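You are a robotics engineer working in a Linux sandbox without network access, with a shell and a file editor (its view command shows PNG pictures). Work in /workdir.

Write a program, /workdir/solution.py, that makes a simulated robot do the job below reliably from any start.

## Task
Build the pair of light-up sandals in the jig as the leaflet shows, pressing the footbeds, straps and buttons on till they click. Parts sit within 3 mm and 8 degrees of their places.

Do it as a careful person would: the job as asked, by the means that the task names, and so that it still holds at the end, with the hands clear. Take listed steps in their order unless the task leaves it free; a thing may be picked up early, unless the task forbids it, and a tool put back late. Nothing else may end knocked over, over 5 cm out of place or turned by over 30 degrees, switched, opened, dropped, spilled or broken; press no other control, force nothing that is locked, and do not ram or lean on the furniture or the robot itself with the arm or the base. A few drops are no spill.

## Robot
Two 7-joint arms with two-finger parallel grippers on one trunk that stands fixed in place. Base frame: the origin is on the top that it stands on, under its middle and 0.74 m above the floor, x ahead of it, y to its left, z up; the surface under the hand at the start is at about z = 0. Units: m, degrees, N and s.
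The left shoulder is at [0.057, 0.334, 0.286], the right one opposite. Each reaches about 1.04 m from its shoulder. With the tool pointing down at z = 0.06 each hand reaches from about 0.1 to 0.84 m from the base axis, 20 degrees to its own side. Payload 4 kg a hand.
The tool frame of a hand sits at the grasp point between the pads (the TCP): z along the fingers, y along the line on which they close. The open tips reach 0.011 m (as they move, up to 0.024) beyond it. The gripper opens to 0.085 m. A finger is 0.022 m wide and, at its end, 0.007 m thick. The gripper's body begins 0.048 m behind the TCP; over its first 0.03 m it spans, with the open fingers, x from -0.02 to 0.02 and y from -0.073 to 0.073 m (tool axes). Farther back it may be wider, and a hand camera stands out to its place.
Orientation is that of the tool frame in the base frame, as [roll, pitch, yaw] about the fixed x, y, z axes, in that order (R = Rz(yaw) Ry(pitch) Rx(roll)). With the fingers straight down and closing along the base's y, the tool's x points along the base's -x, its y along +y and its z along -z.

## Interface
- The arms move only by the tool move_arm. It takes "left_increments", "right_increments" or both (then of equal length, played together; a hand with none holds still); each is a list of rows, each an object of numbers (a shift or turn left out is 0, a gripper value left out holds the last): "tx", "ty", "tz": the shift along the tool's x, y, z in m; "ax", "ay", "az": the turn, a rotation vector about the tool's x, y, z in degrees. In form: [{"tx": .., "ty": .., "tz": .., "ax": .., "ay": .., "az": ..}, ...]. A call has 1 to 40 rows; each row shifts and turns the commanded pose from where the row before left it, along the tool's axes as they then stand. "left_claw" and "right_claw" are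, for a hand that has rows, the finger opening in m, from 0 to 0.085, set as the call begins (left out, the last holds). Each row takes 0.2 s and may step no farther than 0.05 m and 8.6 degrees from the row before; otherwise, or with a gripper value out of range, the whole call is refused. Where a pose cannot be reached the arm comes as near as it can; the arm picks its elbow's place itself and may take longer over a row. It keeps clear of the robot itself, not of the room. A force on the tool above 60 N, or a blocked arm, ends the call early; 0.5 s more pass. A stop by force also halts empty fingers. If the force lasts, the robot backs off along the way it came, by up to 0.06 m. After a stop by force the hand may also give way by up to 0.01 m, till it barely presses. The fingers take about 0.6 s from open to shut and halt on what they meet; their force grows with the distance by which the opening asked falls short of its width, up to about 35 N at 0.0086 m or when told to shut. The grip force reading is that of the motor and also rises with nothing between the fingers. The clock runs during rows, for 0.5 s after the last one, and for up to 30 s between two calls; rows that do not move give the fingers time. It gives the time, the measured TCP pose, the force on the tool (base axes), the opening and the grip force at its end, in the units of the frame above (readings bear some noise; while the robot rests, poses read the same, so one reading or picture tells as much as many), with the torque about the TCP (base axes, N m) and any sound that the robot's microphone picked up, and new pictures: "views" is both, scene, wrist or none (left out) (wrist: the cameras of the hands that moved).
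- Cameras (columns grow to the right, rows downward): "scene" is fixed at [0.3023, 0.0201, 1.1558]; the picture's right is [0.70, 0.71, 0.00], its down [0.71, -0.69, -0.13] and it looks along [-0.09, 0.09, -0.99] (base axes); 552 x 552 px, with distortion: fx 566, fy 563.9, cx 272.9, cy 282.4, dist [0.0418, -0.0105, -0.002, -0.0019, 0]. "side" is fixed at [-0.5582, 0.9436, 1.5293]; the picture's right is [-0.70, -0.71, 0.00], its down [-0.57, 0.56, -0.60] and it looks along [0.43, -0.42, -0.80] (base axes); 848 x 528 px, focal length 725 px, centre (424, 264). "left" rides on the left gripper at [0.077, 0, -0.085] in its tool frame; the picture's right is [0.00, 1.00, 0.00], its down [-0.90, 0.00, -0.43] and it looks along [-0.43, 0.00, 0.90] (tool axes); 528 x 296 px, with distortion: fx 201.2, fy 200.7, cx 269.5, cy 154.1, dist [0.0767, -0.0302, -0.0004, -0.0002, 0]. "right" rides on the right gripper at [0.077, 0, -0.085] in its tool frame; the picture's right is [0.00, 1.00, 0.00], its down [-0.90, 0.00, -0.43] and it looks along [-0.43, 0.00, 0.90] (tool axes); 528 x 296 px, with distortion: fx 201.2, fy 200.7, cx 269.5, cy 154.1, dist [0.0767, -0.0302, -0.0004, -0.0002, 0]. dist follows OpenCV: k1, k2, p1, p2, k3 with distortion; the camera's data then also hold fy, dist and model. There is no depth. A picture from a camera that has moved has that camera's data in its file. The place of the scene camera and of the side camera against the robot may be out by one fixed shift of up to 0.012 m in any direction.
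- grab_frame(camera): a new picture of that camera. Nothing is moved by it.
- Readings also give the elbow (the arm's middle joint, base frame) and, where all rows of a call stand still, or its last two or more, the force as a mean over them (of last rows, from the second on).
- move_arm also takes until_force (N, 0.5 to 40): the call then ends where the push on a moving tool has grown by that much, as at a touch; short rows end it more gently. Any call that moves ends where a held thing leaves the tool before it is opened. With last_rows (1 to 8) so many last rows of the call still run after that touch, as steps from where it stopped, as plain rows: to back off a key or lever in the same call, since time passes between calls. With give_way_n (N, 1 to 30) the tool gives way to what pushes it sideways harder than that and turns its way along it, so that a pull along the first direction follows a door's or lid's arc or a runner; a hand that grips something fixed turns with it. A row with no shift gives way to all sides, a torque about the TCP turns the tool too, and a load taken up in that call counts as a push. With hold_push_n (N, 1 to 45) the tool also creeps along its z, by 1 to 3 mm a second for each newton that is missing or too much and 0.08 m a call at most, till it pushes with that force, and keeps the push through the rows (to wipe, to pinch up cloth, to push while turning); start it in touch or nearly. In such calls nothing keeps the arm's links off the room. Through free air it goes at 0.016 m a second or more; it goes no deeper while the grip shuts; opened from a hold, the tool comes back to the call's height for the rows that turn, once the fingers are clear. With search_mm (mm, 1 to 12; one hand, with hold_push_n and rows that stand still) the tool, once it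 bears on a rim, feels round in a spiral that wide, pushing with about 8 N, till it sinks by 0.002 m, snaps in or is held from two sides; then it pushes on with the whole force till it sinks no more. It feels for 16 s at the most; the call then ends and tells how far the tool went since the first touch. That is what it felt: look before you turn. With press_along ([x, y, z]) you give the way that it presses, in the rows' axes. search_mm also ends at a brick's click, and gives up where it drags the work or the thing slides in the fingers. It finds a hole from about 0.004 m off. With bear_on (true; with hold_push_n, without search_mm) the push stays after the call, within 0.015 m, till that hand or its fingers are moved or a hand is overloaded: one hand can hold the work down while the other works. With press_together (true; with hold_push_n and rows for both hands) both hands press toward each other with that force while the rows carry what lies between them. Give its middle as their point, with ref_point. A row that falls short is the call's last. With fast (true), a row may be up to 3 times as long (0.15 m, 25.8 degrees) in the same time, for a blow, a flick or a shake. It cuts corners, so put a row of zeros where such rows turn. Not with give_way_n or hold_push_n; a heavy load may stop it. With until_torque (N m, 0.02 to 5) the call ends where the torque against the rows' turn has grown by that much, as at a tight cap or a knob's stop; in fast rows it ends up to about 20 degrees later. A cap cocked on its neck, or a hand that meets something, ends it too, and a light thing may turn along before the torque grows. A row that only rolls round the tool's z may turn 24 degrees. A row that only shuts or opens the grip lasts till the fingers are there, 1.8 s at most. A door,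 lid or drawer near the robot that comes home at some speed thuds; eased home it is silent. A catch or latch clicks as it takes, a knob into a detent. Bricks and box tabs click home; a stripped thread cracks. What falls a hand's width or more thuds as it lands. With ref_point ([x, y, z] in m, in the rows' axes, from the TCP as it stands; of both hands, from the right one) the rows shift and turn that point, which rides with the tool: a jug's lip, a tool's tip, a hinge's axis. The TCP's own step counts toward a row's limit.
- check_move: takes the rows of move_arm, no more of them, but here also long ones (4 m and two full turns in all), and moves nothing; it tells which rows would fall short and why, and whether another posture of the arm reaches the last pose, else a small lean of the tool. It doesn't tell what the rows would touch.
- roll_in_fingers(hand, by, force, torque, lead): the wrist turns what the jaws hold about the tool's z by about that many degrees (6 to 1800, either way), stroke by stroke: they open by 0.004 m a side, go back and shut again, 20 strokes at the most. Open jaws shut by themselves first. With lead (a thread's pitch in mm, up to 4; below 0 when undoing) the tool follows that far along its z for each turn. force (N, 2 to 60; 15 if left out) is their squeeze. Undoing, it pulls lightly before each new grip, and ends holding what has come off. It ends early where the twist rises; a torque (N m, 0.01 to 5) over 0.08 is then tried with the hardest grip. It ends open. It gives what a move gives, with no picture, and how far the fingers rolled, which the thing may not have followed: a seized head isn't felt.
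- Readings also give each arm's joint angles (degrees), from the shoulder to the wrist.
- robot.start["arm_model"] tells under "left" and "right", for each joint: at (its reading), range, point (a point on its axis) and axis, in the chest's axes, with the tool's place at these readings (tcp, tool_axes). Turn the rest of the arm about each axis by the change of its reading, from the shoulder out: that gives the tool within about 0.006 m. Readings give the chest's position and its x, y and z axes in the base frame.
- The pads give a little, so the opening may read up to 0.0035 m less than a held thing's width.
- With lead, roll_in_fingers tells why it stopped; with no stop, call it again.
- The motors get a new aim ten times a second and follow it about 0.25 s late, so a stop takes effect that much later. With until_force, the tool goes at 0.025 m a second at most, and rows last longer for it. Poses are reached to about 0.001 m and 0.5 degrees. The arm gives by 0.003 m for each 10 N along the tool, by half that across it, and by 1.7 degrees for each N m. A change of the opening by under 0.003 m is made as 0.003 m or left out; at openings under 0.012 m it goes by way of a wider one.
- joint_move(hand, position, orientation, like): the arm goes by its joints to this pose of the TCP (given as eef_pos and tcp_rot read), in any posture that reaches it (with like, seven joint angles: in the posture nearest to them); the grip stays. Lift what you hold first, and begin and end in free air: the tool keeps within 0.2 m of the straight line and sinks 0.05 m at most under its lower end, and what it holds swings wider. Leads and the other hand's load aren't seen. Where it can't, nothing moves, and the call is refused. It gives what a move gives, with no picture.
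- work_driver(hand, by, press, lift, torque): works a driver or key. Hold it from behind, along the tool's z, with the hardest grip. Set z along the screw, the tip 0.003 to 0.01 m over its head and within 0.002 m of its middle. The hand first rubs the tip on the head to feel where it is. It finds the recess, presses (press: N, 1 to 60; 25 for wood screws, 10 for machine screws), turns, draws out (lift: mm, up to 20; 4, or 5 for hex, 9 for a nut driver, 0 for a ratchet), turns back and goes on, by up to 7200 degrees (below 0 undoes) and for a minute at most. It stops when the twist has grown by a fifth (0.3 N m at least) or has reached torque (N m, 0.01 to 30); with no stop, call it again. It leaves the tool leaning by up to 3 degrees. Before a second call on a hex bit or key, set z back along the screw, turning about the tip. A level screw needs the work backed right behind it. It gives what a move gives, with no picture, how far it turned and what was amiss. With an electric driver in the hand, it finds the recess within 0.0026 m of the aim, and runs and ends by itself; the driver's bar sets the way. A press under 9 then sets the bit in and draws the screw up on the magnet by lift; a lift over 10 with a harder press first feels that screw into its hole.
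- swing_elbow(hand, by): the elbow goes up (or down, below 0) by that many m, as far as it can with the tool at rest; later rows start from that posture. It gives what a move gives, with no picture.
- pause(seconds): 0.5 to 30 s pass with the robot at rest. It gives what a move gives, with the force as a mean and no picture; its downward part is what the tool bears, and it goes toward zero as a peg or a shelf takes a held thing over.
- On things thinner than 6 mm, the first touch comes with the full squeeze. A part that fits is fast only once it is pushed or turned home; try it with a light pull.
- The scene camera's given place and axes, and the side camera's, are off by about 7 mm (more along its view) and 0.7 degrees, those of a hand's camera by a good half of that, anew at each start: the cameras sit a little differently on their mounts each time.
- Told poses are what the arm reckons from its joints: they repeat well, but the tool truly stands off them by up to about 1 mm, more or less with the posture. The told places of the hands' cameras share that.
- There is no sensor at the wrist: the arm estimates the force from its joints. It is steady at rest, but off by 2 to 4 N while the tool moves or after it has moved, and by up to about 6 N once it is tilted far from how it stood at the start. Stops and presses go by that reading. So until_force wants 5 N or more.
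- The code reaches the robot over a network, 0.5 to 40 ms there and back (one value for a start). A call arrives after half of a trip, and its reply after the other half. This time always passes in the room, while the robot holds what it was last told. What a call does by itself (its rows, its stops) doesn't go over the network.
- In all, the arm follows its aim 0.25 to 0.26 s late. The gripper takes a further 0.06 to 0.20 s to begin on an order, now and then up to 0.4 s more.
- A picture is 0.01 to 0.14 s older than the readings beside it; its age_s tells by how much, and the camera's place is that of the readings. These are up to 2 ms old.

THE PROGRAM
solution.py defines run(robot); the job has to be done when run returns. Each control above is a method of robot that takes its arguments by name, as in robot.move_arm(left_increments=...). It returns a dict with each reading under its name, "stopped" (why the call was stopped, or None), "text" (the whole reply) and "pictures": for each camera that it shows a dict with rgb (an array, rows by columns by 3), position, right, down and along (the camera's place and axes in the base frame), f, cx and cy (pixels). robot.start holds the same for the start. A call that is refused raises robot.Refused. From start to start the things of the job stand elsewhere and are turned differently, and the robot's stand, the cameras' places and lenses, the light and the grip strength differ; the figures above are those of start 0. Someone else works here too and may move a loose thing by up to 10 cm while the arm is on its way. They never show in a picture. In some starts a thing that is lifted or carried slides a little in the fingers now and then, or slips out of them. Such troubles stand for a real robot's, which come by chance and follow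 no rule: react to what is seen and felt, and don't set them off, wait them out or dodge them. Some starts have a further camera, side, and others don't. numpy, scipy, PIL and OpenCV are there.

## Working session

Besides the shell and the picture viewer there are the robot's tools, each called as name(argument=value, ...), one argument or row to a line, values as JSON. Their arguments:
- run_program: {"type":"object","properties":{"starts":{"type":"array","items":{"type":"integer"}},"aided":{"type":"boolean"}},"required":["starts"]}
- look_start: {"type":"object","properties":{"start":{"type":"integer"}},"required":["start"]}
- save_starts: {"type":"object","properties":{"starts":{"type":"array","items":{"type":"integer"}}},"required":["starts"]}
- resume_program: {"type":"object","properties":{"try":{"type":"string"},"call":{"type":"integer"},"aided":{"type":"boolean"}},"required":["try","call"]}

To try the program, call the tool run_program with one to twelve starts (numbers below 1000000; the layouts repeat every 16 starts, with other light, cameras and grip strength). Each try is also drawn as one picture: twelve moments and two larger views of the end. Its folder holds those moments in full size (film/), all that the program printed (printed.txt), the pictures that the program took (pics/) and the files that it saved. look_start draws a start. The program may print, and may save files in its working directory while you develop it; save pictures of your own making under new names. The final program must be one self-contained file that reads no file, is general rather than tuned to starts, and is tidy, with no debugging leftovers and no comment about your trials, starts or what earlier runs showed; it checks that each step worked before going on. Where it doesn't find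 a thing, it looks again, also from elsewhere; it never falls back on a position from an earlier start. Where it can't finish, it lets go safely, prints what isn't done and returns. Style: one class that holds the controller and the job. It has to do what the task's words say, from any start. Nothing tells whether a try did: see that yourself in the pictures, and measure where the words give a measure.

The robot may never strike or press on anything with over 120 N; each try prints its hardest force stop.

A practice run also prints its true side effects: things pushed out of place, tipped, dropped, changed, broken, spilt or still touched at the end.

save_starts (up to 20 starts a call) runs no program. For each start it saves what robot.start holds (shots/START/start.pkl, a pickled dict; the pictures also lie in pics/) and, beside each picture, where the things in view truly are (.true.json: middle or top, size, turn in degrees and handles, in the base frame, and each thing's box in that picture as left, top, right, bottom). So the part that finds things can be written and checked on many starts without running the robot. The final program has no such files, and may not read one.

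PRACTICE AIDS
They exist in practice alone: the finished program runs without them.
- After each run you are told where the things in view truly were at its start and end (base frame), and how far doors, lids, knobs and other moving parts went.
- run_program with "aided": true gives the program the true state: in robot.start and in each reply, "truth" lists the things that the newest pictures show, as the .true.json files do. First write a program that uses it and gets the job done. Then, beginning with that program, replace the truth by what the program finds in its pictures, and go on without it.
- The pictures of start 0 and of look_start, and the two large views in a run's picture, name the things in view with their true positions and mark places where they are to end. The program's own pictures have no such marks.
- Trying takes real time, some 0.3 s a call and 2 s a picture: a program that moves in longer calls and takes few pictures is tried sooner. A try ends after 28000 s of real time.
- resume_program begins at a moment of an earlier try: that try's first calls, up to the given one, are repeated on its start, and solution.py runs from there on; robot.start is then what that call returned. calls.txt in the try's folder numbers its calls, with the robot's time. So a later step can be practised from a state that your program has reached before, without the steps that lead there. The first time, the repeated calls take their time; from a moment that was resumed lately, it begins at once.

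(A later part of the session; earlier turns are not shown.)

```bash
cd /workdir; cat src/4_vision.py
```

```text
    # ------------------------------------------------------------ pictures

    @staticmethod
    def told_camera(picture):
        axes = np.array([picture[key] for key in ("right", "down", "along")], float).T
        return frame(picture["position"], Rotation.from_matrix(axes).as_matrix())

    def as_view(self, name, picture):
        rgb = picture["rgb"].astype(np.float32)
        flat = rgb[:int(len(rgb) * 0.6):3, ::3].reshape(-1, 3)
        grey = flat[(np.ptp(flat, axis=1) < 0.25 * flat.max(1)) & (flat.min(1) > 50) & (flat.max(1) < 235)]
        cast = np.median(grey / grey.mean(1, keepdims=True), axis=0) if len(grey) > 500 else np.ones(3)
        view = dict(name=name, rgb=(rgb / cast).astype(np.float32), hiders=[], camera=self.told_camera(picture),
                    focal=np.array([picture["f"], picture.get("fy", picture["f"])]),
                    centre=np.array([picture["cx"], picture["cy"]]), dist=np.array(picture.get("dist", [0.0] * 5)))
        if name in SIDES:
            tool = self.tool(name)
            view.update(tool=tool, camera=tool @ self.mount[name], hiders=[(finger_shape(self.opening(name)), tool)])
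            if self.held and self.held["hand"] == name:
                view["hiders"].append((self.held["model"], tool @ self.held["grip"]))
        return view

    def look(self, camera):
        return self.as_view(camera, self.robot.grab_frame(camera=camera)["pictures"][camera])

    @staticmethod
    def pixels(view, points):
        """Picture coordinates of points given in the camera's frame."""
        x, y = np.moveaxis(points[..., :2] / np.maximum(points[..., 2:], 1e-3), -1, 0)
        k1, k2, p1, p2, _ = view["dist"]
        r2 = np.minimum(x * x + y * y, 2.5)
        gain = 1 + k1 * r2 + k2 * r2 ** 2
        u = x * gain + 2 * p1 * x * y + p2 * (r2 + 2 * x * x)
        v = y * gain + p1 * (r2 + 2 * y * y) + 2 * p2 * x * y
        return np.stack([u, v], -1) * view["focal"] + view["centre"]

    def project(self, view, points):
        return self.pixels(view, carry(inv(view["camera"]), points))

    def on_level(self, view, spots, z):
        """The points at height z that these spots of the picture show."""
        rays = np.zeros((*spots.shape[:-1], 3)) + Z
        for _ in range(8):
            rays[..., :2] += (spots - self.pixels(view, rays)) / view["focal"]
        rays, eye = rays @ view["camera"][:3, :3].T, view["camera"][:3, 3]
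        return eye + rays * (z - eye[2]) / np.minimum(rays[..., 2:], -0.05)

    def sample(self, view, image, points):
        """What the image, which goes with this view, has at these points of the room."""
        return cv2.remap(np.float32(image), np.float32(self.project(view, points))[None], None, cv2.INTER_NEAREST)[0]

    @staticmethod
    def likeness(rgb, paint):
        """From 0 to 1: how well each colour fits the paint."""
        hue, span, least = PAINTS[paint]
        hsv = cv2.cvtColor(rgb.reshape(-1, 1, 3), cv2.COLOR_RGB2HSV).reshape(rgb.shape)
        saturation = hsv[..., 1] * hsv[..., 2] / (hsv[..., 2] + 15)
        return (np.clip(0.5 + (span - abs(wrap(hsv[..., 0] - hue))) / 6, 0, 1)
                * np.clip(0.5 + (saturation - least) / 0.25, 0, 1))

    @staticmethod
    def facing(quads):
        normal = np.cross(quads[:, 2] - quads[:, 0], quads[:, 3] - quads[:, 1])
        return (normal * quads.mean(1)).sum(1) < -1e-14

    def draw(self, view, things, window=None, zoom=1):
        """Label picture of (model, pose) pairs; window is (left, top, width, height)."""
        left, top, width, height = window or (0, 0, *view["rgb"].shape[1::-1])
        canvas = np.zeros((height * zoom, width * zoom), np.uint8)
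        quads = np.concatenate([carry(inv(view["camera"]) @ pose, model["quads"]) for model, pose in things])
        labels = np.concatenate([model["labels"] for model, _ in things])
        shown = np.flatnonzero(self.facing(quads) & (quads[..., 2].min(1) > 0.005))
        corners = (self.pixels(view, quads).clip(-3000, 3000) - [left - 0.5, top - 0.5]) * zoom - 0.5
        corners = np.round(corners * 16).astype(np.int32)
        for i in shown[np.argsort(-length(quads[shown].mean(1)))]:
            cv2.fillConvexPoly(canvas, corners[i], int(labels[i]), shift=4)
        return canvas

    # ------------------------------------------------------------ fitting models to edges

    @staticmethod
    def first_hit(quads, labels, rays):
        """Label and depth of the nearest face along each ray; all in the camera's frame, rays at unit depth."""
        corners = np.concatenate([quads[:, [0, 1, 2]], quads[:, [0, 2, 3]]])
        solid = abs(np.linalg.det(corners)) > 1e-13
        if not solid.any():
            return np.zeros(len(rays), int), np.full(len(rays), np.inf)
        inverse = inv(corners[solid]).astype(np.float32)
        a, b, c = (rays.astype(np.float32) @ inverse[:, :, k].T for k in range(3))
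        nearness = (a + b + c) * ((a >= 0) & (b >= 0) & (c >= 0))
        nearest, most = nearness.argmax(1), nearness.max(1)
        return np.where(most > 0, np.tile(labels, 2)[solid][nearest], 0), 1 / np.maximum(most, 1e-6)

    def outline(self, view, model, pose, others):
        """Points on the edges that the model shows, their directions, and the labels on their two sides.

        The poses of the model and of the others, which may hide it, are in the camera's frame."""
        quads, labels = carry(pose, model["quads"]), model["labels"]
        front = self.facing(quads)
        drawn = (front & (labels != HIDDEN))[:, None] & (~front[model["twins"]]
                                                         | (labels[model["twins"]] < labels[:, None]))
        lines = np.stack([model["quads"], np.roll(model["quads"], -1, 1)], 2)[drawn]
        lines, solid_count = np.concatenate([lines, model["rims"]]), len(lines)
        ends = carry(pose, lines)
        spans = length(np.diff(self.pixels(view, ends), axis=1)[:, 0]) * (ends[..., 2].min(1) > 0.02)
        marks = np.r_[0, np.cumsum(np.minimum(spans, 400))]
        stations = np.arange(0.7, marks[-1], max(1.5, marks[-1] / 450))
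        which = np.searchsorted(marks, stations) - 1
        share = ((stations - marks[which]) / np.diff(marks)[which])[:, None]
        points = lines[which, 0] * (1 - share) + lines[which, 1] * share
        along = unit(lines[which, 1] - lines[which, 0])
        seen, ahead = carry(pose, points), carry(pose, points + 1e-4 * along)
        rays = seen / seen[:, 2:]
        across = np.cross(unit(ahead / ahead[:, 2:] - rays), Z) / view["focal"][0]
        quads, labels = [quads[front]], [labels[front]]
        for other, other_pose in others:
            faces = carry(other_pose, other["quads"])
            quads.append(faces[self.facing(faces)])
            labels.append(np.full(len(quads[-1]), HIDDEN))
        probes = np.concatenate([rays + k * across for k in (0.03, -0.03, 1.6, -1.6)])
        hit, depth = (v.reshape(4, -1) for v in self.first_hit(np.concatenate(quads), np.concatenate(labels), probes))
        is_rim, covered = which >= solid_count, depth < seen[:, 2] - 0.0007
        keep = ~covered[:2].any(0) & ~(covered & (hit == HIDDEN)).any(0)
        hit[hit == HIDDEN] = 0
        keep &= np.where(is_rim, ~covered.any(0), (hit[0] != hit[1]) & (hit[0] == hit[2]) & (hit[1] == hit[3]))
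        at = self.pixels(view, seen)
        keep &= ((at > 3) & (at < np.array(view["rgb"].shape[1::-1]) - 4)).all(1)
        sides = np.where(is_rim, [[LABELS.index("dark")], [0]], hit[:2]).T
        return points[keep], along[keep], sides[keep]

    def match(self, view, model, pose, others, radius):
        """Find the model's edges in the picture, at most radius pixels from where this pose puts them."""
        points, along, sides = self.outline(view, model, pose, others)
        at = self.pixels(view, carry(pose, points))
        tangent = unit(self.pixels(view, carry(pose, points + 1e-4 * along)) - at)
        normal = np.c_[-tangent[:, 1], tangent[:, 0]]
        if not len(points):
            return points, at, normal, 0
        steps = np.arange(-radius - 2, radius + 2.1, 0.5)
        spots = (at[:, None] + steps[:, None] * normal[:, None]).astype(np.float32)
        profile = sum(cv2.remap(view["rgb"], spots + np.float32(k * tangent[:, None]), None, cv2.INTER_CUBIC,
                                borderMode=cv2.BORDER_REPLICATE) for k in (-0.7, 0, 0.7)).clip(0) / 3
        grey = profile.mean(2)
        shade, tint = np.log(grey + 12), profile - grey[..., None]
        sharpness, chroma = abs(grey[:, 2:] - grey[:, :-2]), length(tint[:, 2:] - tint[:, :-2])
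        strength = np.zeros_like(grey[:, 4:-4])
        for code in set(sides.ravel()) - {0}:
            for side, sign in ((0, 1), (1, -1)):
                rows = sides[:, side] == code
                if LABELS[code] not in PAINTS:
                    rows &= sides.max(1) < HIDDEN
                    rise = shade[rows, 5:-3] - shade[rows, 3:-5]
                    strength[rows] = rise * sign * (5 if LABELS[code] == "dark" else -5)
                elif rows.any():
                    fit = self.likeness(profile[rows], LABELS[code])
                    step = np.clip(sign * (fit[:, 1:-7] - fit[:, 7:-1]), 0, 1)
                    strength[rows] = np.maximum(strength[rows], step * chroma[rows, 3:-3] / 25)
                    sharpness[rows] = chroma[rows]
        peaks = np.where(sharpness[:, 3:-3] >= np.maximum(sharpness[:, 2:-4], sharpness[:, 4:-2]), strength, 0)
        best = (np.sqrt(peaks.clip(0)) * np.exp(-0.5 * (steps[4:-4] / radius) ** 2)).argmax(1)
        rows = np.arange(len(best))
        before, peak, after = (sharpness[rows, best + k] for k in (2, 3, 4))
        offset = steps[best + 4] + 0.25 * (after - before) / np.maximum(2 * peak - before - after, 1e-6)
        found = peaks[rows, best] > 0.25
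        return points[found], (at + offset[:, None] * normal)[found], normal[found], len(points)

    def adjust(self, scene, sigma, radii):
        """Parameters at which the scene's edges meet those in the pictures, and the share of its edges that do.

        scene(parameters) lists (view, camera, model, pose, others); sigma is how far each parameter may stray."""
        delta = np.zeros(len(sigma))
        for radius in radii:
            matches = [self.match(view, model, inv(camera) @ pose, [(m, inv(camera) @ p) for m, p in others], radius)
                       for view, camera, model, pose, others in scene(delta)]
            count = sum(len(points) for points, *_ in matches)
            if count < 6:
                return delta, 0.0

            def misses(d):
                return np.concatenate([
                    ((self.pixels(view, carry(inv(camera) @ pose, points)) - at) * normal).sum(1)
                    for (view, camera, _, pose, _), (points, at, normal, _) in zip(scene(d), matches)])

            now, change = misses(delta), np.zeros(len(sigma))
            slopes = np.stack([(misses(delta + 1e-5 * axis) - now) / 1e-5 for axis in np.eye(len(sigma))], 1)
            for scale in (0.6, 0.4, 0.25, 0.18, 0.18, 0.18):
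                weight = 500 * len(matches) / max(count, 40) / (1 + ((now + slopes @ change) / (scale * radius)) ** 2)
                change = -np.linalg.solve((slopes.T * weight) @ slopes + np.diag(sigma ** -2),
                                          (slopes.T * weight) @ now + delta / sigma ** 2)
            delta = delta + change
        return delta, (abs(misses(delta)) < 0.7).sum() / sum(expected for *_, expected in matches)

    def fit(self, view, model, pose, spread, radii=(5, 3, 2), pivot=None, others=()):
        """Pose at which the model meets the picture, and how well it does.

        spread is how far it may shift (mm) and turn (degrees), along and about the axes of the pivot."""
        pivot = frame(pose[:3, 3]) if pivot is None else pivot
        rest, others = inv(pivot) @ pose, [*others, *(hider for hider in view["hiders"] if hider[0] is not model)]
        sigma = np.r_[np.array(spread[:3]) / 1000, np.radians(spread[3:])] + 1e-7
        delta, quality = self.adjust(lambda d: [(view, view["camera"], model, pivot @ nudge(d) @ rest, others)],
                                     sigma, radii)
        return pivot @ nudge(delta) @ rest, quality
```

```bash
cd /workdir; sed -n 1,250p src/5_find.py
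```

```text
    # ------------------------------------------------------------ finding the jig

    def spot_jig(self, view):
        """The jig's rough pose in this picture and its score: a dark plate with two light nests."""
        cell = 0.004
        xs, ys = np.arange(-0.1, 0.65, cell), np.arange(-0.6, 0.6, cell)
        grid = np.stack([*np.meshgrid(xs, ys), np.full((len(ys), len(xs)), JIG_TOP / 1000)], -1)
        rgb = cv2.remap(view["rgb"], self.project(view, grid).astype(np.float32), None, cv2.INTER_LINEAR)
        grey = rgb.max(2)
        seen = grey > 0
        if seen.mean() < 0.05:
            return 0.0, None
        dark = np.clip(3.6 - 5 * grey / np.median(grey[seen]), -1, 1) * seen
        best = 0.0, None
        for yaw in range(-102, -77, 3):
            def area(outline):
                corners = level(outline, 0) @ turn(Z, yaw).T / (1000 * cell) + 50
                return cv2.fillPoly(np.zeros((101, 101), np.float32), [np.int32(np.round(corners[:, :2]))], 1)

            plate, around = area(oblong(*np.multiply(JIG_HALF, 2))), area(oblong(*np.multiply(JIG_HALF, 2.3)))
            nests = sum(area(sole_outline(side) + [x, 0]) for side, x in NEST_X.items())
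            pattern = sum(weight * mask / mask.sum() for weight, mask in
                          ((0.5, plate - nests), (-0.3, nests), (-0.2, around - plate)))
            score = cv2.filter2D(dark, -1, pattern, borderType=cv2.BORDER_CONSTANT)
            row, column = np.unravel_index(score.argmax(), score.shape)
            if score.max() > best[0]:
                best = float(score.max()), frame([xs[column], ys[row], 0], yaw=yaw)
        return best

    def vantage(self, hands, target, distance, bearing, slant=0):
        """A picture of the target from a wrist camera that has a free sight of it, best at this bearing and lean."""
        paths, costs = [], []
        for yaw in range(-180, 180, 30):
            for lean in (0, 15, -25):
                tool = frame(rot=down(yaw, lean))
                sight = tool[:3, :3] @ turn(Y, -15) @ Z
                if (self.room_gap(target - np.outer(np.arange(0.03, distance, 0.02), sight)) > 0).all():
                    tool[:3, 3] = target - distance * sight - (tool @ CAMERA)[:3, 3]
                    paths.append([tool])
                    costs.append(abs(lean - slant) / 40 + abs(wrap(yaw - bearing)) / 30)
        reached = paths and self.reach(hands, paths, np.array(costs), TRAVEL_FLOOR - 0.02)
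        return self.look(reached[0]) if reached else None

    def find_jig(self, views):
        for attempt in range(5):
            score, pose = best_of([self.spot_jig(view) for view in views])
            self.jig = frame([0.22, 0, 0], yaw=-90) if pose is None else pose
            self.leaflet = self.jig @ frame(0.11 * Y)
            if score > 0.4:
                return
            view = self.vantage(["left"], np.array([0.15, 0.15 * (-1) ** attempt, 0]), 0.5, 45 * attempt)
            views = [self.look("scene")] + [view] * (view is not None)
        raise RuntimeError("the jig isn't to be seen")

    def learn_mount(self, hand, views):
        """How the hand's camera really sits and where the jig is, from the fingers and the jig in these views."""
        def fingers(mount):
            return [(view, view["tool"] @ mount, *view["hiders"][0], []) for view in views]

        def everything(mount, jig):
            return fingers(mount) + [(view, view["tool"] @ mount, self.jig_model, jig, view["hiders"]) for view in views]

        results = []
        for shift in 0.005 * np.vstack([np.zeros(3), np.eye(3), -np.eye(3), 2 * Z, -2 * Z]):
            guess = self.mount[hand] @ frame(shift)
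            delta, quality = self.adjust(lambda d: fingers(guess @ nudge(d)), np.repeat([0.008, 0.002], 3), (12, 6, 3, 2))
            results.append((quality, guess @ nudge(delta)))
        mount, results = best_of(results)[1], []
        sigma = np.array([0.003] * 3 + [0.015] * 3 + [0.01, 0.01, 0.002, 1e-6, 1e-6, 0.1])
        for view in views:
            jig = self.spot_jig(dict(view, camera=view["tool"] @ mount))[1]
            jig = self.jig if jig is None else jig
            delta, quality = self.adjust(lambda d: everything(mount @ nudge(d[:6]), jig @ nudge(d[6:])), sigma,
                                         (8, 8, 5, 3, 2))
            results.append((quality, mount @ nudge(delta[:6]), jig @ nudge(delta[6:])))
        return best_of(results)

    def spot_leaflet(self, views):
        """The score and pose of the leaflet's stand by its print in these views; the origin is under its front edge."""
        sheet, shades, results = leaflet_print(), [], []
        for view in views:
            free = ~self.silhouette(view, view["hiders"], 15) if view["hiders"] else np.ones(view["rgb"].shape[:2])
            shades.append(np.float32(np.dstack([np.log(cv2.blur(view["rgb"].mean(2), (3, 3)) + 10) * free, free])))
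        plane = 0.005 * np.stack([*np.meshgrid(np.arange(-58, 68), np.arange(60)), np.zeros((60, 126))], -1)
        for ahead, yaw in itertools.product(np.arange(0.11, 0.3, 0.004), range(-14, 15, 2)):
            pose, ink, count = self.jig @ frame([0, ahead, 0], yaw=yaw), 0, 0.1
            points = carry(pose @ frame(rot=turn(X, LEAFLET_TILT)), plane)
            for view, shade in zip(views, shades):
                flat = cv2.remap(shade, np.float32(self.project(view, points)), None, cv2.INTER_LINEAR)
                around = cv2.blur(flat, (19, 17))
                ink += (around[..., 0] / (around[..., 1] + 1e-4) * flat[..., 1] - flat[..., 0]).clip(-0.4, 0.4)
                count += flat[..., 1]
            scores = cv2.matchTemplate(ink / np.sqrt(count), sheet, cv2.TM_CCOEFF_NORMED)[0]
            results.append((scores.max(), pose @ frame((0.005 * scores.argmax() - 0.08) * X)))
        return best_of(results)

    def find_leaflet(self, views):
        """Place the leaflet by these views, or else by new ones; gives the views that it took."""
        for bearing in (0, 90, -90, 0):
            score, pose = self.spot_leaflet(views)
            if score > 0.33:
                self.leaflet = pose
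                return views
            view = self.vantage(SIDES, carry(self.jig, np.array([0.02, 0.15, 0.29])), 0.2, bearing)
            views = views + [view] * (view is not None)
        raise RuntimeError("the leaflet isn't to be seen")

    def calibrate(self, hand):
        """Learn how the hand's camera sits from pictures of the jig, and give those pictures."""
        views = []
        for bearings in ((0, 100, -100), (50, -50, 180)):
            views += filter(None, [self.vantage([hand], self.jig[:3, 3], 0.25, bearing) for bearing in bearings])
            quality, mount, jig = self.learn_mount(hand, views) if views else (0, None, None)
            if quality > (0.75 if len(views) < 4 else 0.5):
                self.mount[hand], self.jig = mount, jig
                return [dict(view, camera=view["tool"] @ mount) for view in views]
        raise RuntimeError(f"the {hand} hand's camera doesn't make out the jig")

    # ------------------------------------------------------------ finding the parts

    @staticmethod
    def coloured(view, family):
        """Where the picture has the colours of this family, and the tint of each spot."""
        low, high, least, _ = FAMILIES[family]
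        hue, saturation, value = np.moveaxis(cv2.cvtColor(view["rgb"], cv2.COLOR_RGB2HSV), 2, 0)
        saturation = saturation * value / (value + 15)
        tint = np.dstack([np.cos(np.radians(hue)), np.sin(np.radians(hue)), 0 * hue])
        tint *= np.clip((saturation - 0.1) / 0.4, 0, 1)[..., None]
        return ((hue - low) % 360 < (high - low) % 360) & (saturation > least), tint

    @staticmethod
    def darkness(view, covered):
        """From 0 to 1: how much darker than the ground around it each grey spot is."""
        grey = view["rgb"].max(2)
        plain = (np.ptp(view["rgb"], axis=2) < 0.15 * grey + 8) & ~covered
        bench = np.float32(plain & (grey > 0.6 * np.median(np.append(grey[~covered], 0))))
        around = cv2.blur(grey * bench, (61, 61)) / (cv2.blur(bench, (61, 61)) + 1e-3)
        return np.clip(0.5 + 4 * (0.62 - grey / (around + 1)), 0, 1) * plain

    def patches(self, view, mask, covered):
        """The mask's patches that lie whole on the bench; those close together count as one."""
        _, ids, _, middles = cv2.connectedComponentsWithStats(cv2.dilate(np.uint8(mask), np.ones((5, 5))))
        ids, edge = ids * mask, np.pad(covered[1:-1, 1:-1], 1, constant_values=True)
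        eye, groups, areas = view["camera"][:3, 3], [], np.bincount(ids.ravel())
        for i in sorted(range(1, len(areas)), key=lambda i: -areas[i]):
            place = self.on_level(view, middles[i], 0.01)
            across, ahead, _ = carry(inv(self.jig), place)
            if areas[i] > 3 and abs(across) < 0.65 and -0.38 < ahead < 0.35 and length(place - eye) < 0.55:
                near = [members for first, members in groups if length(first - place) < 0.016]
                near[0].append(i) if near else groups.append((place, [i]))
        for place, members in groups:
            patch = np.isin(ids, members)
            if not (patch & edge).any() and self.room_gap(np.linspace(place, eye, 20)).min() > -0.015:
                yield patch

    @staticmethod
    def cut_out(view, tint, patch, weight=1.0):
        """A window around the patch, with the tints in it and how much each of its spots counts."""
        left, top, width, height = cv2.boundingRect(np.uint8(patch))
        pad = max(width, height) // 3 + 4
        window = (left - pad, top - pad, width + 2 * pad, height + 2 * pad)
        image = np.dstack([tint * cv2.dilate(np.uint8(patch), np.ones((3, 3)))[..., None], np.ones(patch.shape) * weight])
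        image = cv2.blur(cv2.warpAffine(np.float32(image), np.c_[np.eye(2), -np.array(window[:2])], window[2:]), (2, 2))
        return dict(view=view, window=window, seen=image[..., :3], weight=image[..., 3:])

    def lay_over(self, cut, model, pose, centred=False):
        """How well the model's colours cover those in the cut-out; if centred, it is first shifted onto them."""
        view, window, seen = cut["view"], cut["window"], cut["seen"]
        labels = self.draw(view, [(model, pose)], window, int(np.clip(200 // max(window[2:]), 1, 4)))
        drawn = cv2.blur(cv2.resize(TINTS[labels], window[2:], interpolation=cv2.INTER_AREA), (3, 3))
        if length(drawn * cut["weight"]).sum() < 1:
            return 0.0, pose
        if centred:
            ours, theirs = (middle_of(length(image)) + window[:2] for image in (drawn * cut["weight"], seen))
            drawn = cv2.warpAffine(drawn, np.c_[np.eye(2), theirs - ours], window[2:])
            z = carry(pose, model["dots"].mean(0))[2]
            pose = frame(np.subtract(*self.on_level(view, np.array([theirs, ours]), z))) @ pose
        drawn *= cut["weight"]
        return 1 - 1.5 * length(drawn - seen).sum() / (length(drawn) + length(seen)).sum(), pose

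    def recognise(self, view, kinds, tint, patch):
        """(score, kind, pose) for each of these kinds that may be what makes the patch."""
        cut, extent = self.cut_out(view, tint, patch), cv2.boundingRect(np.uint8(patch))[2:]
        for kind in kinds:
            model, turns, guesses = kind["model"], kind["period"] > 30, []
            place = self.on_level(view, middle_of(np.float32(patch)), model["dots"][:, 2].mean()) * [1, 1, 0]
            for yaw in range(0, kind["period"], 12) if turns else [0]:
                pose = frame(place, yaw=yaw) @ frame(-model["dots"].mean(0) * [1, 1, 0])
                size = np.ptp(self.project(view, carry(pose, model["dots"][::3])), axis=0)
                if (abs(size - extent) < 0.3 * size.max() + 3).all():
                    guesses.append(self.lay_over(cut, model, pose, centred=True))
            for overlap, pose in sorted(guesses, key=lambda guess: -guess[0])[:2]:
                if overlap > 0.15:
                    pose, quality = self.fit(view, model, pose, (5, 5, 0, 0, 0, 15 * turns), (4, 3, 2))
                    yield (2 * self.lay_over(cut, model, pose)[0] + quality) / 3, kind, pose

    def recognise_outsole(self, view, kinds, patch):
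        """(score, kind, pose) for each outsole whose round pocket may be this patch."""
        place = self.on_level(view, middle_of(np.float32(patch)), 0.01) * [1, 1, 0]
        scale = view["focal"][0] / length(place - view["camera"][:3, 3])
        if not 0.012 < math.sqrt(patch.sum()) / scale < 0.045:
            return
        spots = np.array([(x, y, BED_FLOOR) for y in (-20, -11, -2, -50, -62) for x in (-18, 0, 18)]) / 1000
        guesses = []
        for yaw in range(0, 360, 4):
            pose = frame(place, yaw=yaw) @ frame([0, -0.0415, 0])
            at = np.float32(self.project(view, carry(pose, spots))).reshape(-1, 3, 2)
            grey = cv2.remap(view["rgb"], at, None, cv2.INTER_LINEAR).min(2)
            guesses.append(((grey[:, ::2].min(1) - grey[:, 1]).mean() / (grey.mean() + 20), pose))
        contrast, pose = best_of(guesses)
        for kind in kinds if contrast > 0.3 else []:
            fitted, quality = self.fit(view, kind["model"], pose, (5, 5, 0, 0, 0, 8), (6, 4, 3, 2))
            yield quality, kind, fitted

    def silhouette(self, view, things, grow):
        return cv2.dilate(np.uint8(self.draw(view, things) > 0), np.ones((grow, grow))) > 0

    def open_bench(self, view):
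        """Where the picture looks onto the bench, rather than the leaflet, a column or the room."""
        spots = np.stack(np.meshgrid(*(np.arange(1.5, size, 4) for size in view["rgb"].shape[1::-1])), -1)
        places = self.on_level(view, spots, 0.008)
        across, ahead, _ = np.moveaxis(carry(inv(self.jig), places), -1, 0)
        clear = (self.room_gap(places) > -0.008) & (across > -0.6) & (ahead > -0.35)
        return cv2.resize(np.float32(clear), view["rgb"].shape[1::-1]) > 0.5

    def detect(self, view):
        """The loose parts that this picture shows."""
        covered, parts = self.silhouette(view, view["hiders"], 7), []
        known = covered | self.silhouette(view, [(self.jig_model["plate"], self.jig), *self.bodies(self.built())], 3)
        for family, (*_, enough) in FAMILIES.items():
            kinds = [kind for kind in self.kinds.values() if kind["family"] == family]
            mask, tint = self.coloured(view, family)
            mask &= covered | ~known
            if family == "dark":
                things = self.bodies([part for part in parts + self.loose if part["kind"]["family"] != family])
                dark = self.darkness(view, known | self.silhouette(view, things + view["hiders"], 3))
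                mask, tint = dark > 0.5, dark[..., None] * Z
            for patch in self.patches(view, mask, covered):
                results = list(self.recognise_outsole(view, kinds, patch) if family == "brown"
                               else self.recognise(view, kinds, tint, patch))
                if results and best_of(results)[0] > enough:
                    score, kind, pose = best_of(results)
                    worth = score - length((pose - view["camera"])[:3, 3]) - 0.5 * (family == "dark")
                    parts.append(dict(kind=kind, pose=pose, worth=worth))
        return parts

    # ------------------------------------------------------------ keeping stock

    @staticmethod
    def bodies(parts):
```

```bash
cd /workdir; sed -n 250,439p src/5_find.py
```

```text
    def bodies(parts):
        return [(part["kind"]["model"], part["pose"]) for part in parts]

    def built(self):
        return [part for sandal in self.sandals.values() for part in sandal.values()]

    @staticmethod
    def overlap(a, b):
        """Whether the middle of one part lies on the other."""
        dots = [np.float32(carry(part["pose"], part["kind"]["model"]["dots"][::4])[:, :2]) for part in (a, b)]
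        return length((a["pose"] - b["pose"])[:2, 3]) < 0.12 and any(
            cv2.pointPolygonTest(cv2.convexHull(p), q.mean(0).tolist(), True) > -0.008 for p, q in (dots, dots[::-1]))

    def take_stock(self, view):
        """Merge the parts in this picture into the list of loose ones, mark that piece of bench as seen, and give them.

        While a part is known to have fallen, nothing new is taken at first sight: it may lie any way up."""
        parts = self.detect(view)
        for part in parts:
            olds = [old for old in self.loose if self.overlap(old, part)]
            if all(part["worth"] > old["worth"] - 0.1 for old in olds) and (olds or not self.fallen):
                self.loose = [old for old in self.loose if not self.overlap(old, part)] + [part]
        cells, eye = carry(self.jig, self.cells), view["camera"][:3, 3]
        free = ~self.silhouette(view, view["hiders"] + self.bodies(self.built()), 25)
        odd = np.max([self.likeness(view["rgb"], paint) for paint in PAINTS if paint != "brown"], axis=0) > 0.7
        odd &= free & self.open_bench(view) & ~self.silhouette(view, view["hiders"] + self.bodies(self.loose), 7)
        odd = self.sample(view, cv2.dilate(cv2.erode(np.uint8(odd), np.ones((3, 3))), np.ones((21, 21))), cells)
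        free = self.sample(view, np.pad(free[15:-15, 15:-15], 15), cells)
        near = np.clip((0.5 - length(cells - eye)) / 0.2, 0, 1)
        near *= self.room_gap(np.linspace(cells + 0.01 * Z, eye, 12)).min(0) > 0
        self.unseen = np.maximum(self.unseen * (1 - 0.9 * free * near), 3 * odd * near * self.interest)
        return parts

    def forget(self, part):
        self.loose = [other for other in self.loose if other is not part]

    def lose(self, place, fallen=False):
        """The part being worked on is somewhere around this place."""
        self.last_place = place * [1, 1, 0]
        self.fallen |= fallen
        around = np.exp(-(length(carry(self.jig, self.cells) - self.last_place) / 0.15) ** 2)
        self.unseen, self.interest = self.unseen + 2 * around, np.maximum(self.interest, around)

    def search(self):
        """Look at the piece of bench that is least known, the nearer to the last place the better; gives the view."""
        cells = carry(self.jig, self.cells)
        self.unseen *= self.room_gap(cells) > 0
        near = np.exp(-(length(cells[:, None] - cells) / 0.09) ** 2)
        best = (near @ self.unseen * (self.unseen > 0) * np.exp(-length(cells - self.last_place) / 0.5)).argmax()
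        self.unseen *= 1 - 0.5 * near[best]
        self.interest *= 1 - 0.7 * near[best]
        view = self.vantage(SIDES, cells[best], 0.29, self.random.uniform(-180, 180))
        if view is not None:
            self.take_stock(view)
        return view

    def stock(self, kind):
        """The likeliest loose parts of this kind, as many as are still needed, and whether that is all of them."""
        count = sum(name == kind["name"] for _, name in self.todo())
        parts = sorted((part for part in self.loose if part["kind"] is kind), key=lambda part: -part["worth"])
        return parts[:count], len(parts) >= count

    def survey(self):
        """Look over the bench till all the parts have been seen."""
        self.last_place = self.jig[:3, 3]
        for _ in range(24):
            if self.unseen.max() < 1.5 and all(self.stock(kind)[1] for kind in self.kinds.values()):
                break
            view = self.search()
            self.last_place = self.last_place if view is None else view["camera"][:3, 3] * [1, 1, 0]

    def find(self, kind):
        """The loose part of this kind that is nearest to the last place; None if there is none."""
        studied = []
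        for _ in range(30):
            if self.stock(kind)[1] and not self.fallen:
                break
            view = self.search()
            if view is not None and (self.fallen or not self.stock(kind)[1]):
                clues = [clue for clue in self.clues(view, kind) if sum(length(clue - old) < 0.03 for old in studied) < 2]
                if clues:
                    studied.append(clues[0])
                    self.study(kind, clues[0])
        self.fallen = False
        return min(self.stock(kind)[0], key=lambda part: length(part["pose"][:3, 3] - self.last_place), default=None)

    # ------------------------------------------------------------ finding a part that lies any way up

    def traces(self, view, kind):
        """The tints in the picture that a stray part of this kind would explain, and how much each spot counts."""
        parts = self.loose + self.built()
        alike = [(part["kind"]["colours"], part["pose"]) for part in parts if part["kind"]["family"] == kind["family"]]
        clear = self.open_bench(view) & ~self.silhouette(view, view["hiders"] + alike, 7)
        behind = self.silhouette(view, view["hiders"] + self.bodies(parts), 3)
        mask, tint = self.coloured(view, kind["family"])
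        if kind["family"] == "dark":
            plate = np.uint8(self.silhouette(view, [(self.jig_model["plate"], self.jig)], 1) & ~behind)
            grounds = [clear & (cv2.erode(ground, np.ones((5, 5))) > 0) for ground in (plate, 1 - plate)]
            dark, clear = sum(self.darkness(view, ~ground) for ground in grounds), grounds[0] | grounds[1]
            mask, tint = cv2.morphologyEx(np.uint8(dark > 0.5), cv2.MORPH_OPEN, np.ones((4, 4))) > 0, dark[..., None] * Z
        mask &= clear
        return tint * mask[..., None], np.where(behind & ~mask, 0.4, 1) * clear

    def clues(self, view, kind):
        """Places at which this picture shows traces of a stray part of this kind, the likeliest first."""
        strength, eye, found = length(self.traces(view, kind)[0]), view["camera"][:3, 3], []
        if kind["paints"]:
            strength *= np.max([self.likeness(view["rgb"], paint) for paint in kind["paints"]], axis=0)
        count, ids = cv2.connectedComponents(cv2.dilate(np.uint8(strength > 0.3), np.ones((7, 7))))
        for i in range(1, count):
            place = self.on_level(view, middle_of(np.float32(strength * (ids == i))), 0.012)
            area = strength[ids == i].sum() * (length(place - eye) / view["focal"][0]) ** 2
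            if area > 3e-5 and length(place - eye) < 0.45:
                found.append((min(area, 3e-4) * math.exp(-length(place - self.last_place) / 0.15), place))
        return [place for _, place in sorted(found, key=lambda clue: -clue[0])]

    def guess_poses(self, kind, cuts, centre):
        """Poses at which the part's colours cover those in the cut-outs: the best for each of several ways up."""
        def overlap(pose, centred=False):
            return np.mean([self.lay_over(cut, kind["colours"], pose @ origin, centred)[0] for cut in cuts])

        origin, guesses = frame(-kind["colours"]["dots"].mean(0)), []
        for up in itertools.product((0, 1, -1), repeat=3):
            if any(up) and math.degrees(math.atan2(up[1], up[0])) % 360 < kind["period"]:
                rot = Rotation.align_vectors([Z], [up])[0].as_matrix()
                poses = [frame(centre, turn(Z, yaw) @ rot) for yaw in range(0, 360, 20)]
                guesses.append(best_of([(overlap(pose, True) + 0.03 * (up == (0, 0, 1)), pose) for pose in poses]))
        for _, pose in sorted(guesses, key=lambda guess: -guess[0])[:6]:
            score = overlap(pose)
            for size in (2, 2, 1, 1, 1, 0.5, 0.5):
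                for step in np.diag(np.repeat([0.002, 0.1], 3)) * size:
                    for moved in (pose @ nudge(step), pose @ nudge(-step)):
                        score, pose = best_of([(score, pose), (overlap(moved), moved)])
            yield pose @ origin

    def cut_around(self, kind, views, place):
        """The middle of the traces that these pictures show near this place, and cut-outs of those traces."""
        size, traces, cuts = length(kind["model"]["dots"] - kind["middle"]).max(), [], []
        grid, votes = place * [1, 1, 0] + 0.003 * np.mgrid[-16:17, -16:17, 1:24].reshape(3, -1).T, 0
        for view in views:
            traces.append((*self.traces(view, kind), view["focal"][0] / length(place - view["camera"][:3, 3])))
            votes += np.sqrt(self.sample(view, cv2.GaussianBlur(length(traces[-1][0]), None, traces[-1][2] * size / 2), grid))
        for view, (tint, weight, scale) in zip(views, traces):
            around = np.stack(np.meshgrid(*map(np.arange, weight.shape[::-1])), -1) - self.project(view, grid[votes.argmax()])
            patch = (length(tint) > 0) & (length(around) < scale * (1.5 * size + 0.005))
            if length(tint)[patch].sum() > 20:
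                cuts.append(self.cut_out(view, tint, patch, weight))
        return grid[votes.argmax()], cuts

    def hole_darkness(self, views, pose):
        """How much darker than its rim the middle of a button's underside looks, if it lies in this pose."""
        points = carry(pose, level(np.vstack([circle(0.001, 8), circle(0.0054, 8)]), 0))
        shades = [np.median(self.sample(view, view["rgb"].max(2), points).reshape(2, -1), axis=1) for view in views
                  if unit(pose[:3, 3] - view["camera"][:3, 3]) @ pose[:3, 2] > 0.3]
        return max((1 - hole / (rim + 1) for hole, rim in shades), default=0.35)

    def locate(self, kind, views, place, guesses):
        """The score and the pose of a stray part of this kind, from pictures of it from several sides."""
        (centre, cuts), pivot, results = self.cut_around(kind, views, place), frame(kind["middle"]), [(0.0, None)]
        others = self.bodies([part for part in self.loose + self.built() if length(part["pose"][:3, 3] - centre) < 0.15])
        flip = pivot @ frame(rot=turn(Y, 180)) @ inv(pivot)
        for guess in [*guesses, *self.guess_poses(kind, cuts, centre)] if len(cuts) > 1 else []:
            def scene(delta):
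                return [(cut["view"], cut["view"]["camera"], kind["model"], guess @ pivot @ nudge(delta) @ inv(pivot),
                         others + cut["view"]["hiders"]) for cut in cuts]

            delta, quality = self.adjust(scene, np.repeat([0.003, 0.1], 3), (6, 4, 3, 2))
            pose = scene(delta)[0][3]
            overlap = np.mean([self.lay_over(cut, kind["colours"], pose)[0] for cut in cuts])
            if "stud" in kind:
                pose = max(pose, pose @ flip, key=lambda pose: self.hole_darkness(views, pose))
            if "reversible" in kind and pose[2, 2] < 0:
                pose = pose @ flip
            flat = abs(pose[2, :3]).max() > 0.985 and abs(carry(pose, kind["model"]["dots"])[:, 2].min()) < 0.003
            results.append(((2 * overlap + quality) / 3 + 0.01 * pose[2, 2] + 0.04 * flat, pose))
        return best_of(results)

    def study(self, kind, place):
        """Look at this place from three sides, and take a part of this kind into stock however it lies there."""
        bearing, distance = self.random.uniform(0, 120), 0.18 + 0.4 * np.ptp(kind["model"]["dots"])
        views = [view for k in range(3) if (view := self.vantage(SIDES, place, distance, bearing + 120 * k, -25))]
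        guesses = [part["pose"] for view in views for part in self.take_stock(view) if part["kind"] is kind]
        score, pose = self.locate(kind, views, place, guesses) if len(views) > 1 else (0.0, None)
        if score > 0.42:
            pose = raised(pose, -carry(pose, kind["model"]["dots"])[:, 2].min(initial=0))
            centre = middle(kind, pose)
            if pose[2, 2] > 0.98 and centre[2] < kind["middle"][2] + 0.004:
                pose = frame(centre * [1, 1, 0], yaw=heading(pose)) @ frame(-kind["middle"] * [1, 1, 0])
            self.loose.append(dict(kind=kind, pose=pose, worth=1.0 if on_bench(pose) else 2.0))
            self.last_place, self.fallen = centre * [1, 1, 0], False
```

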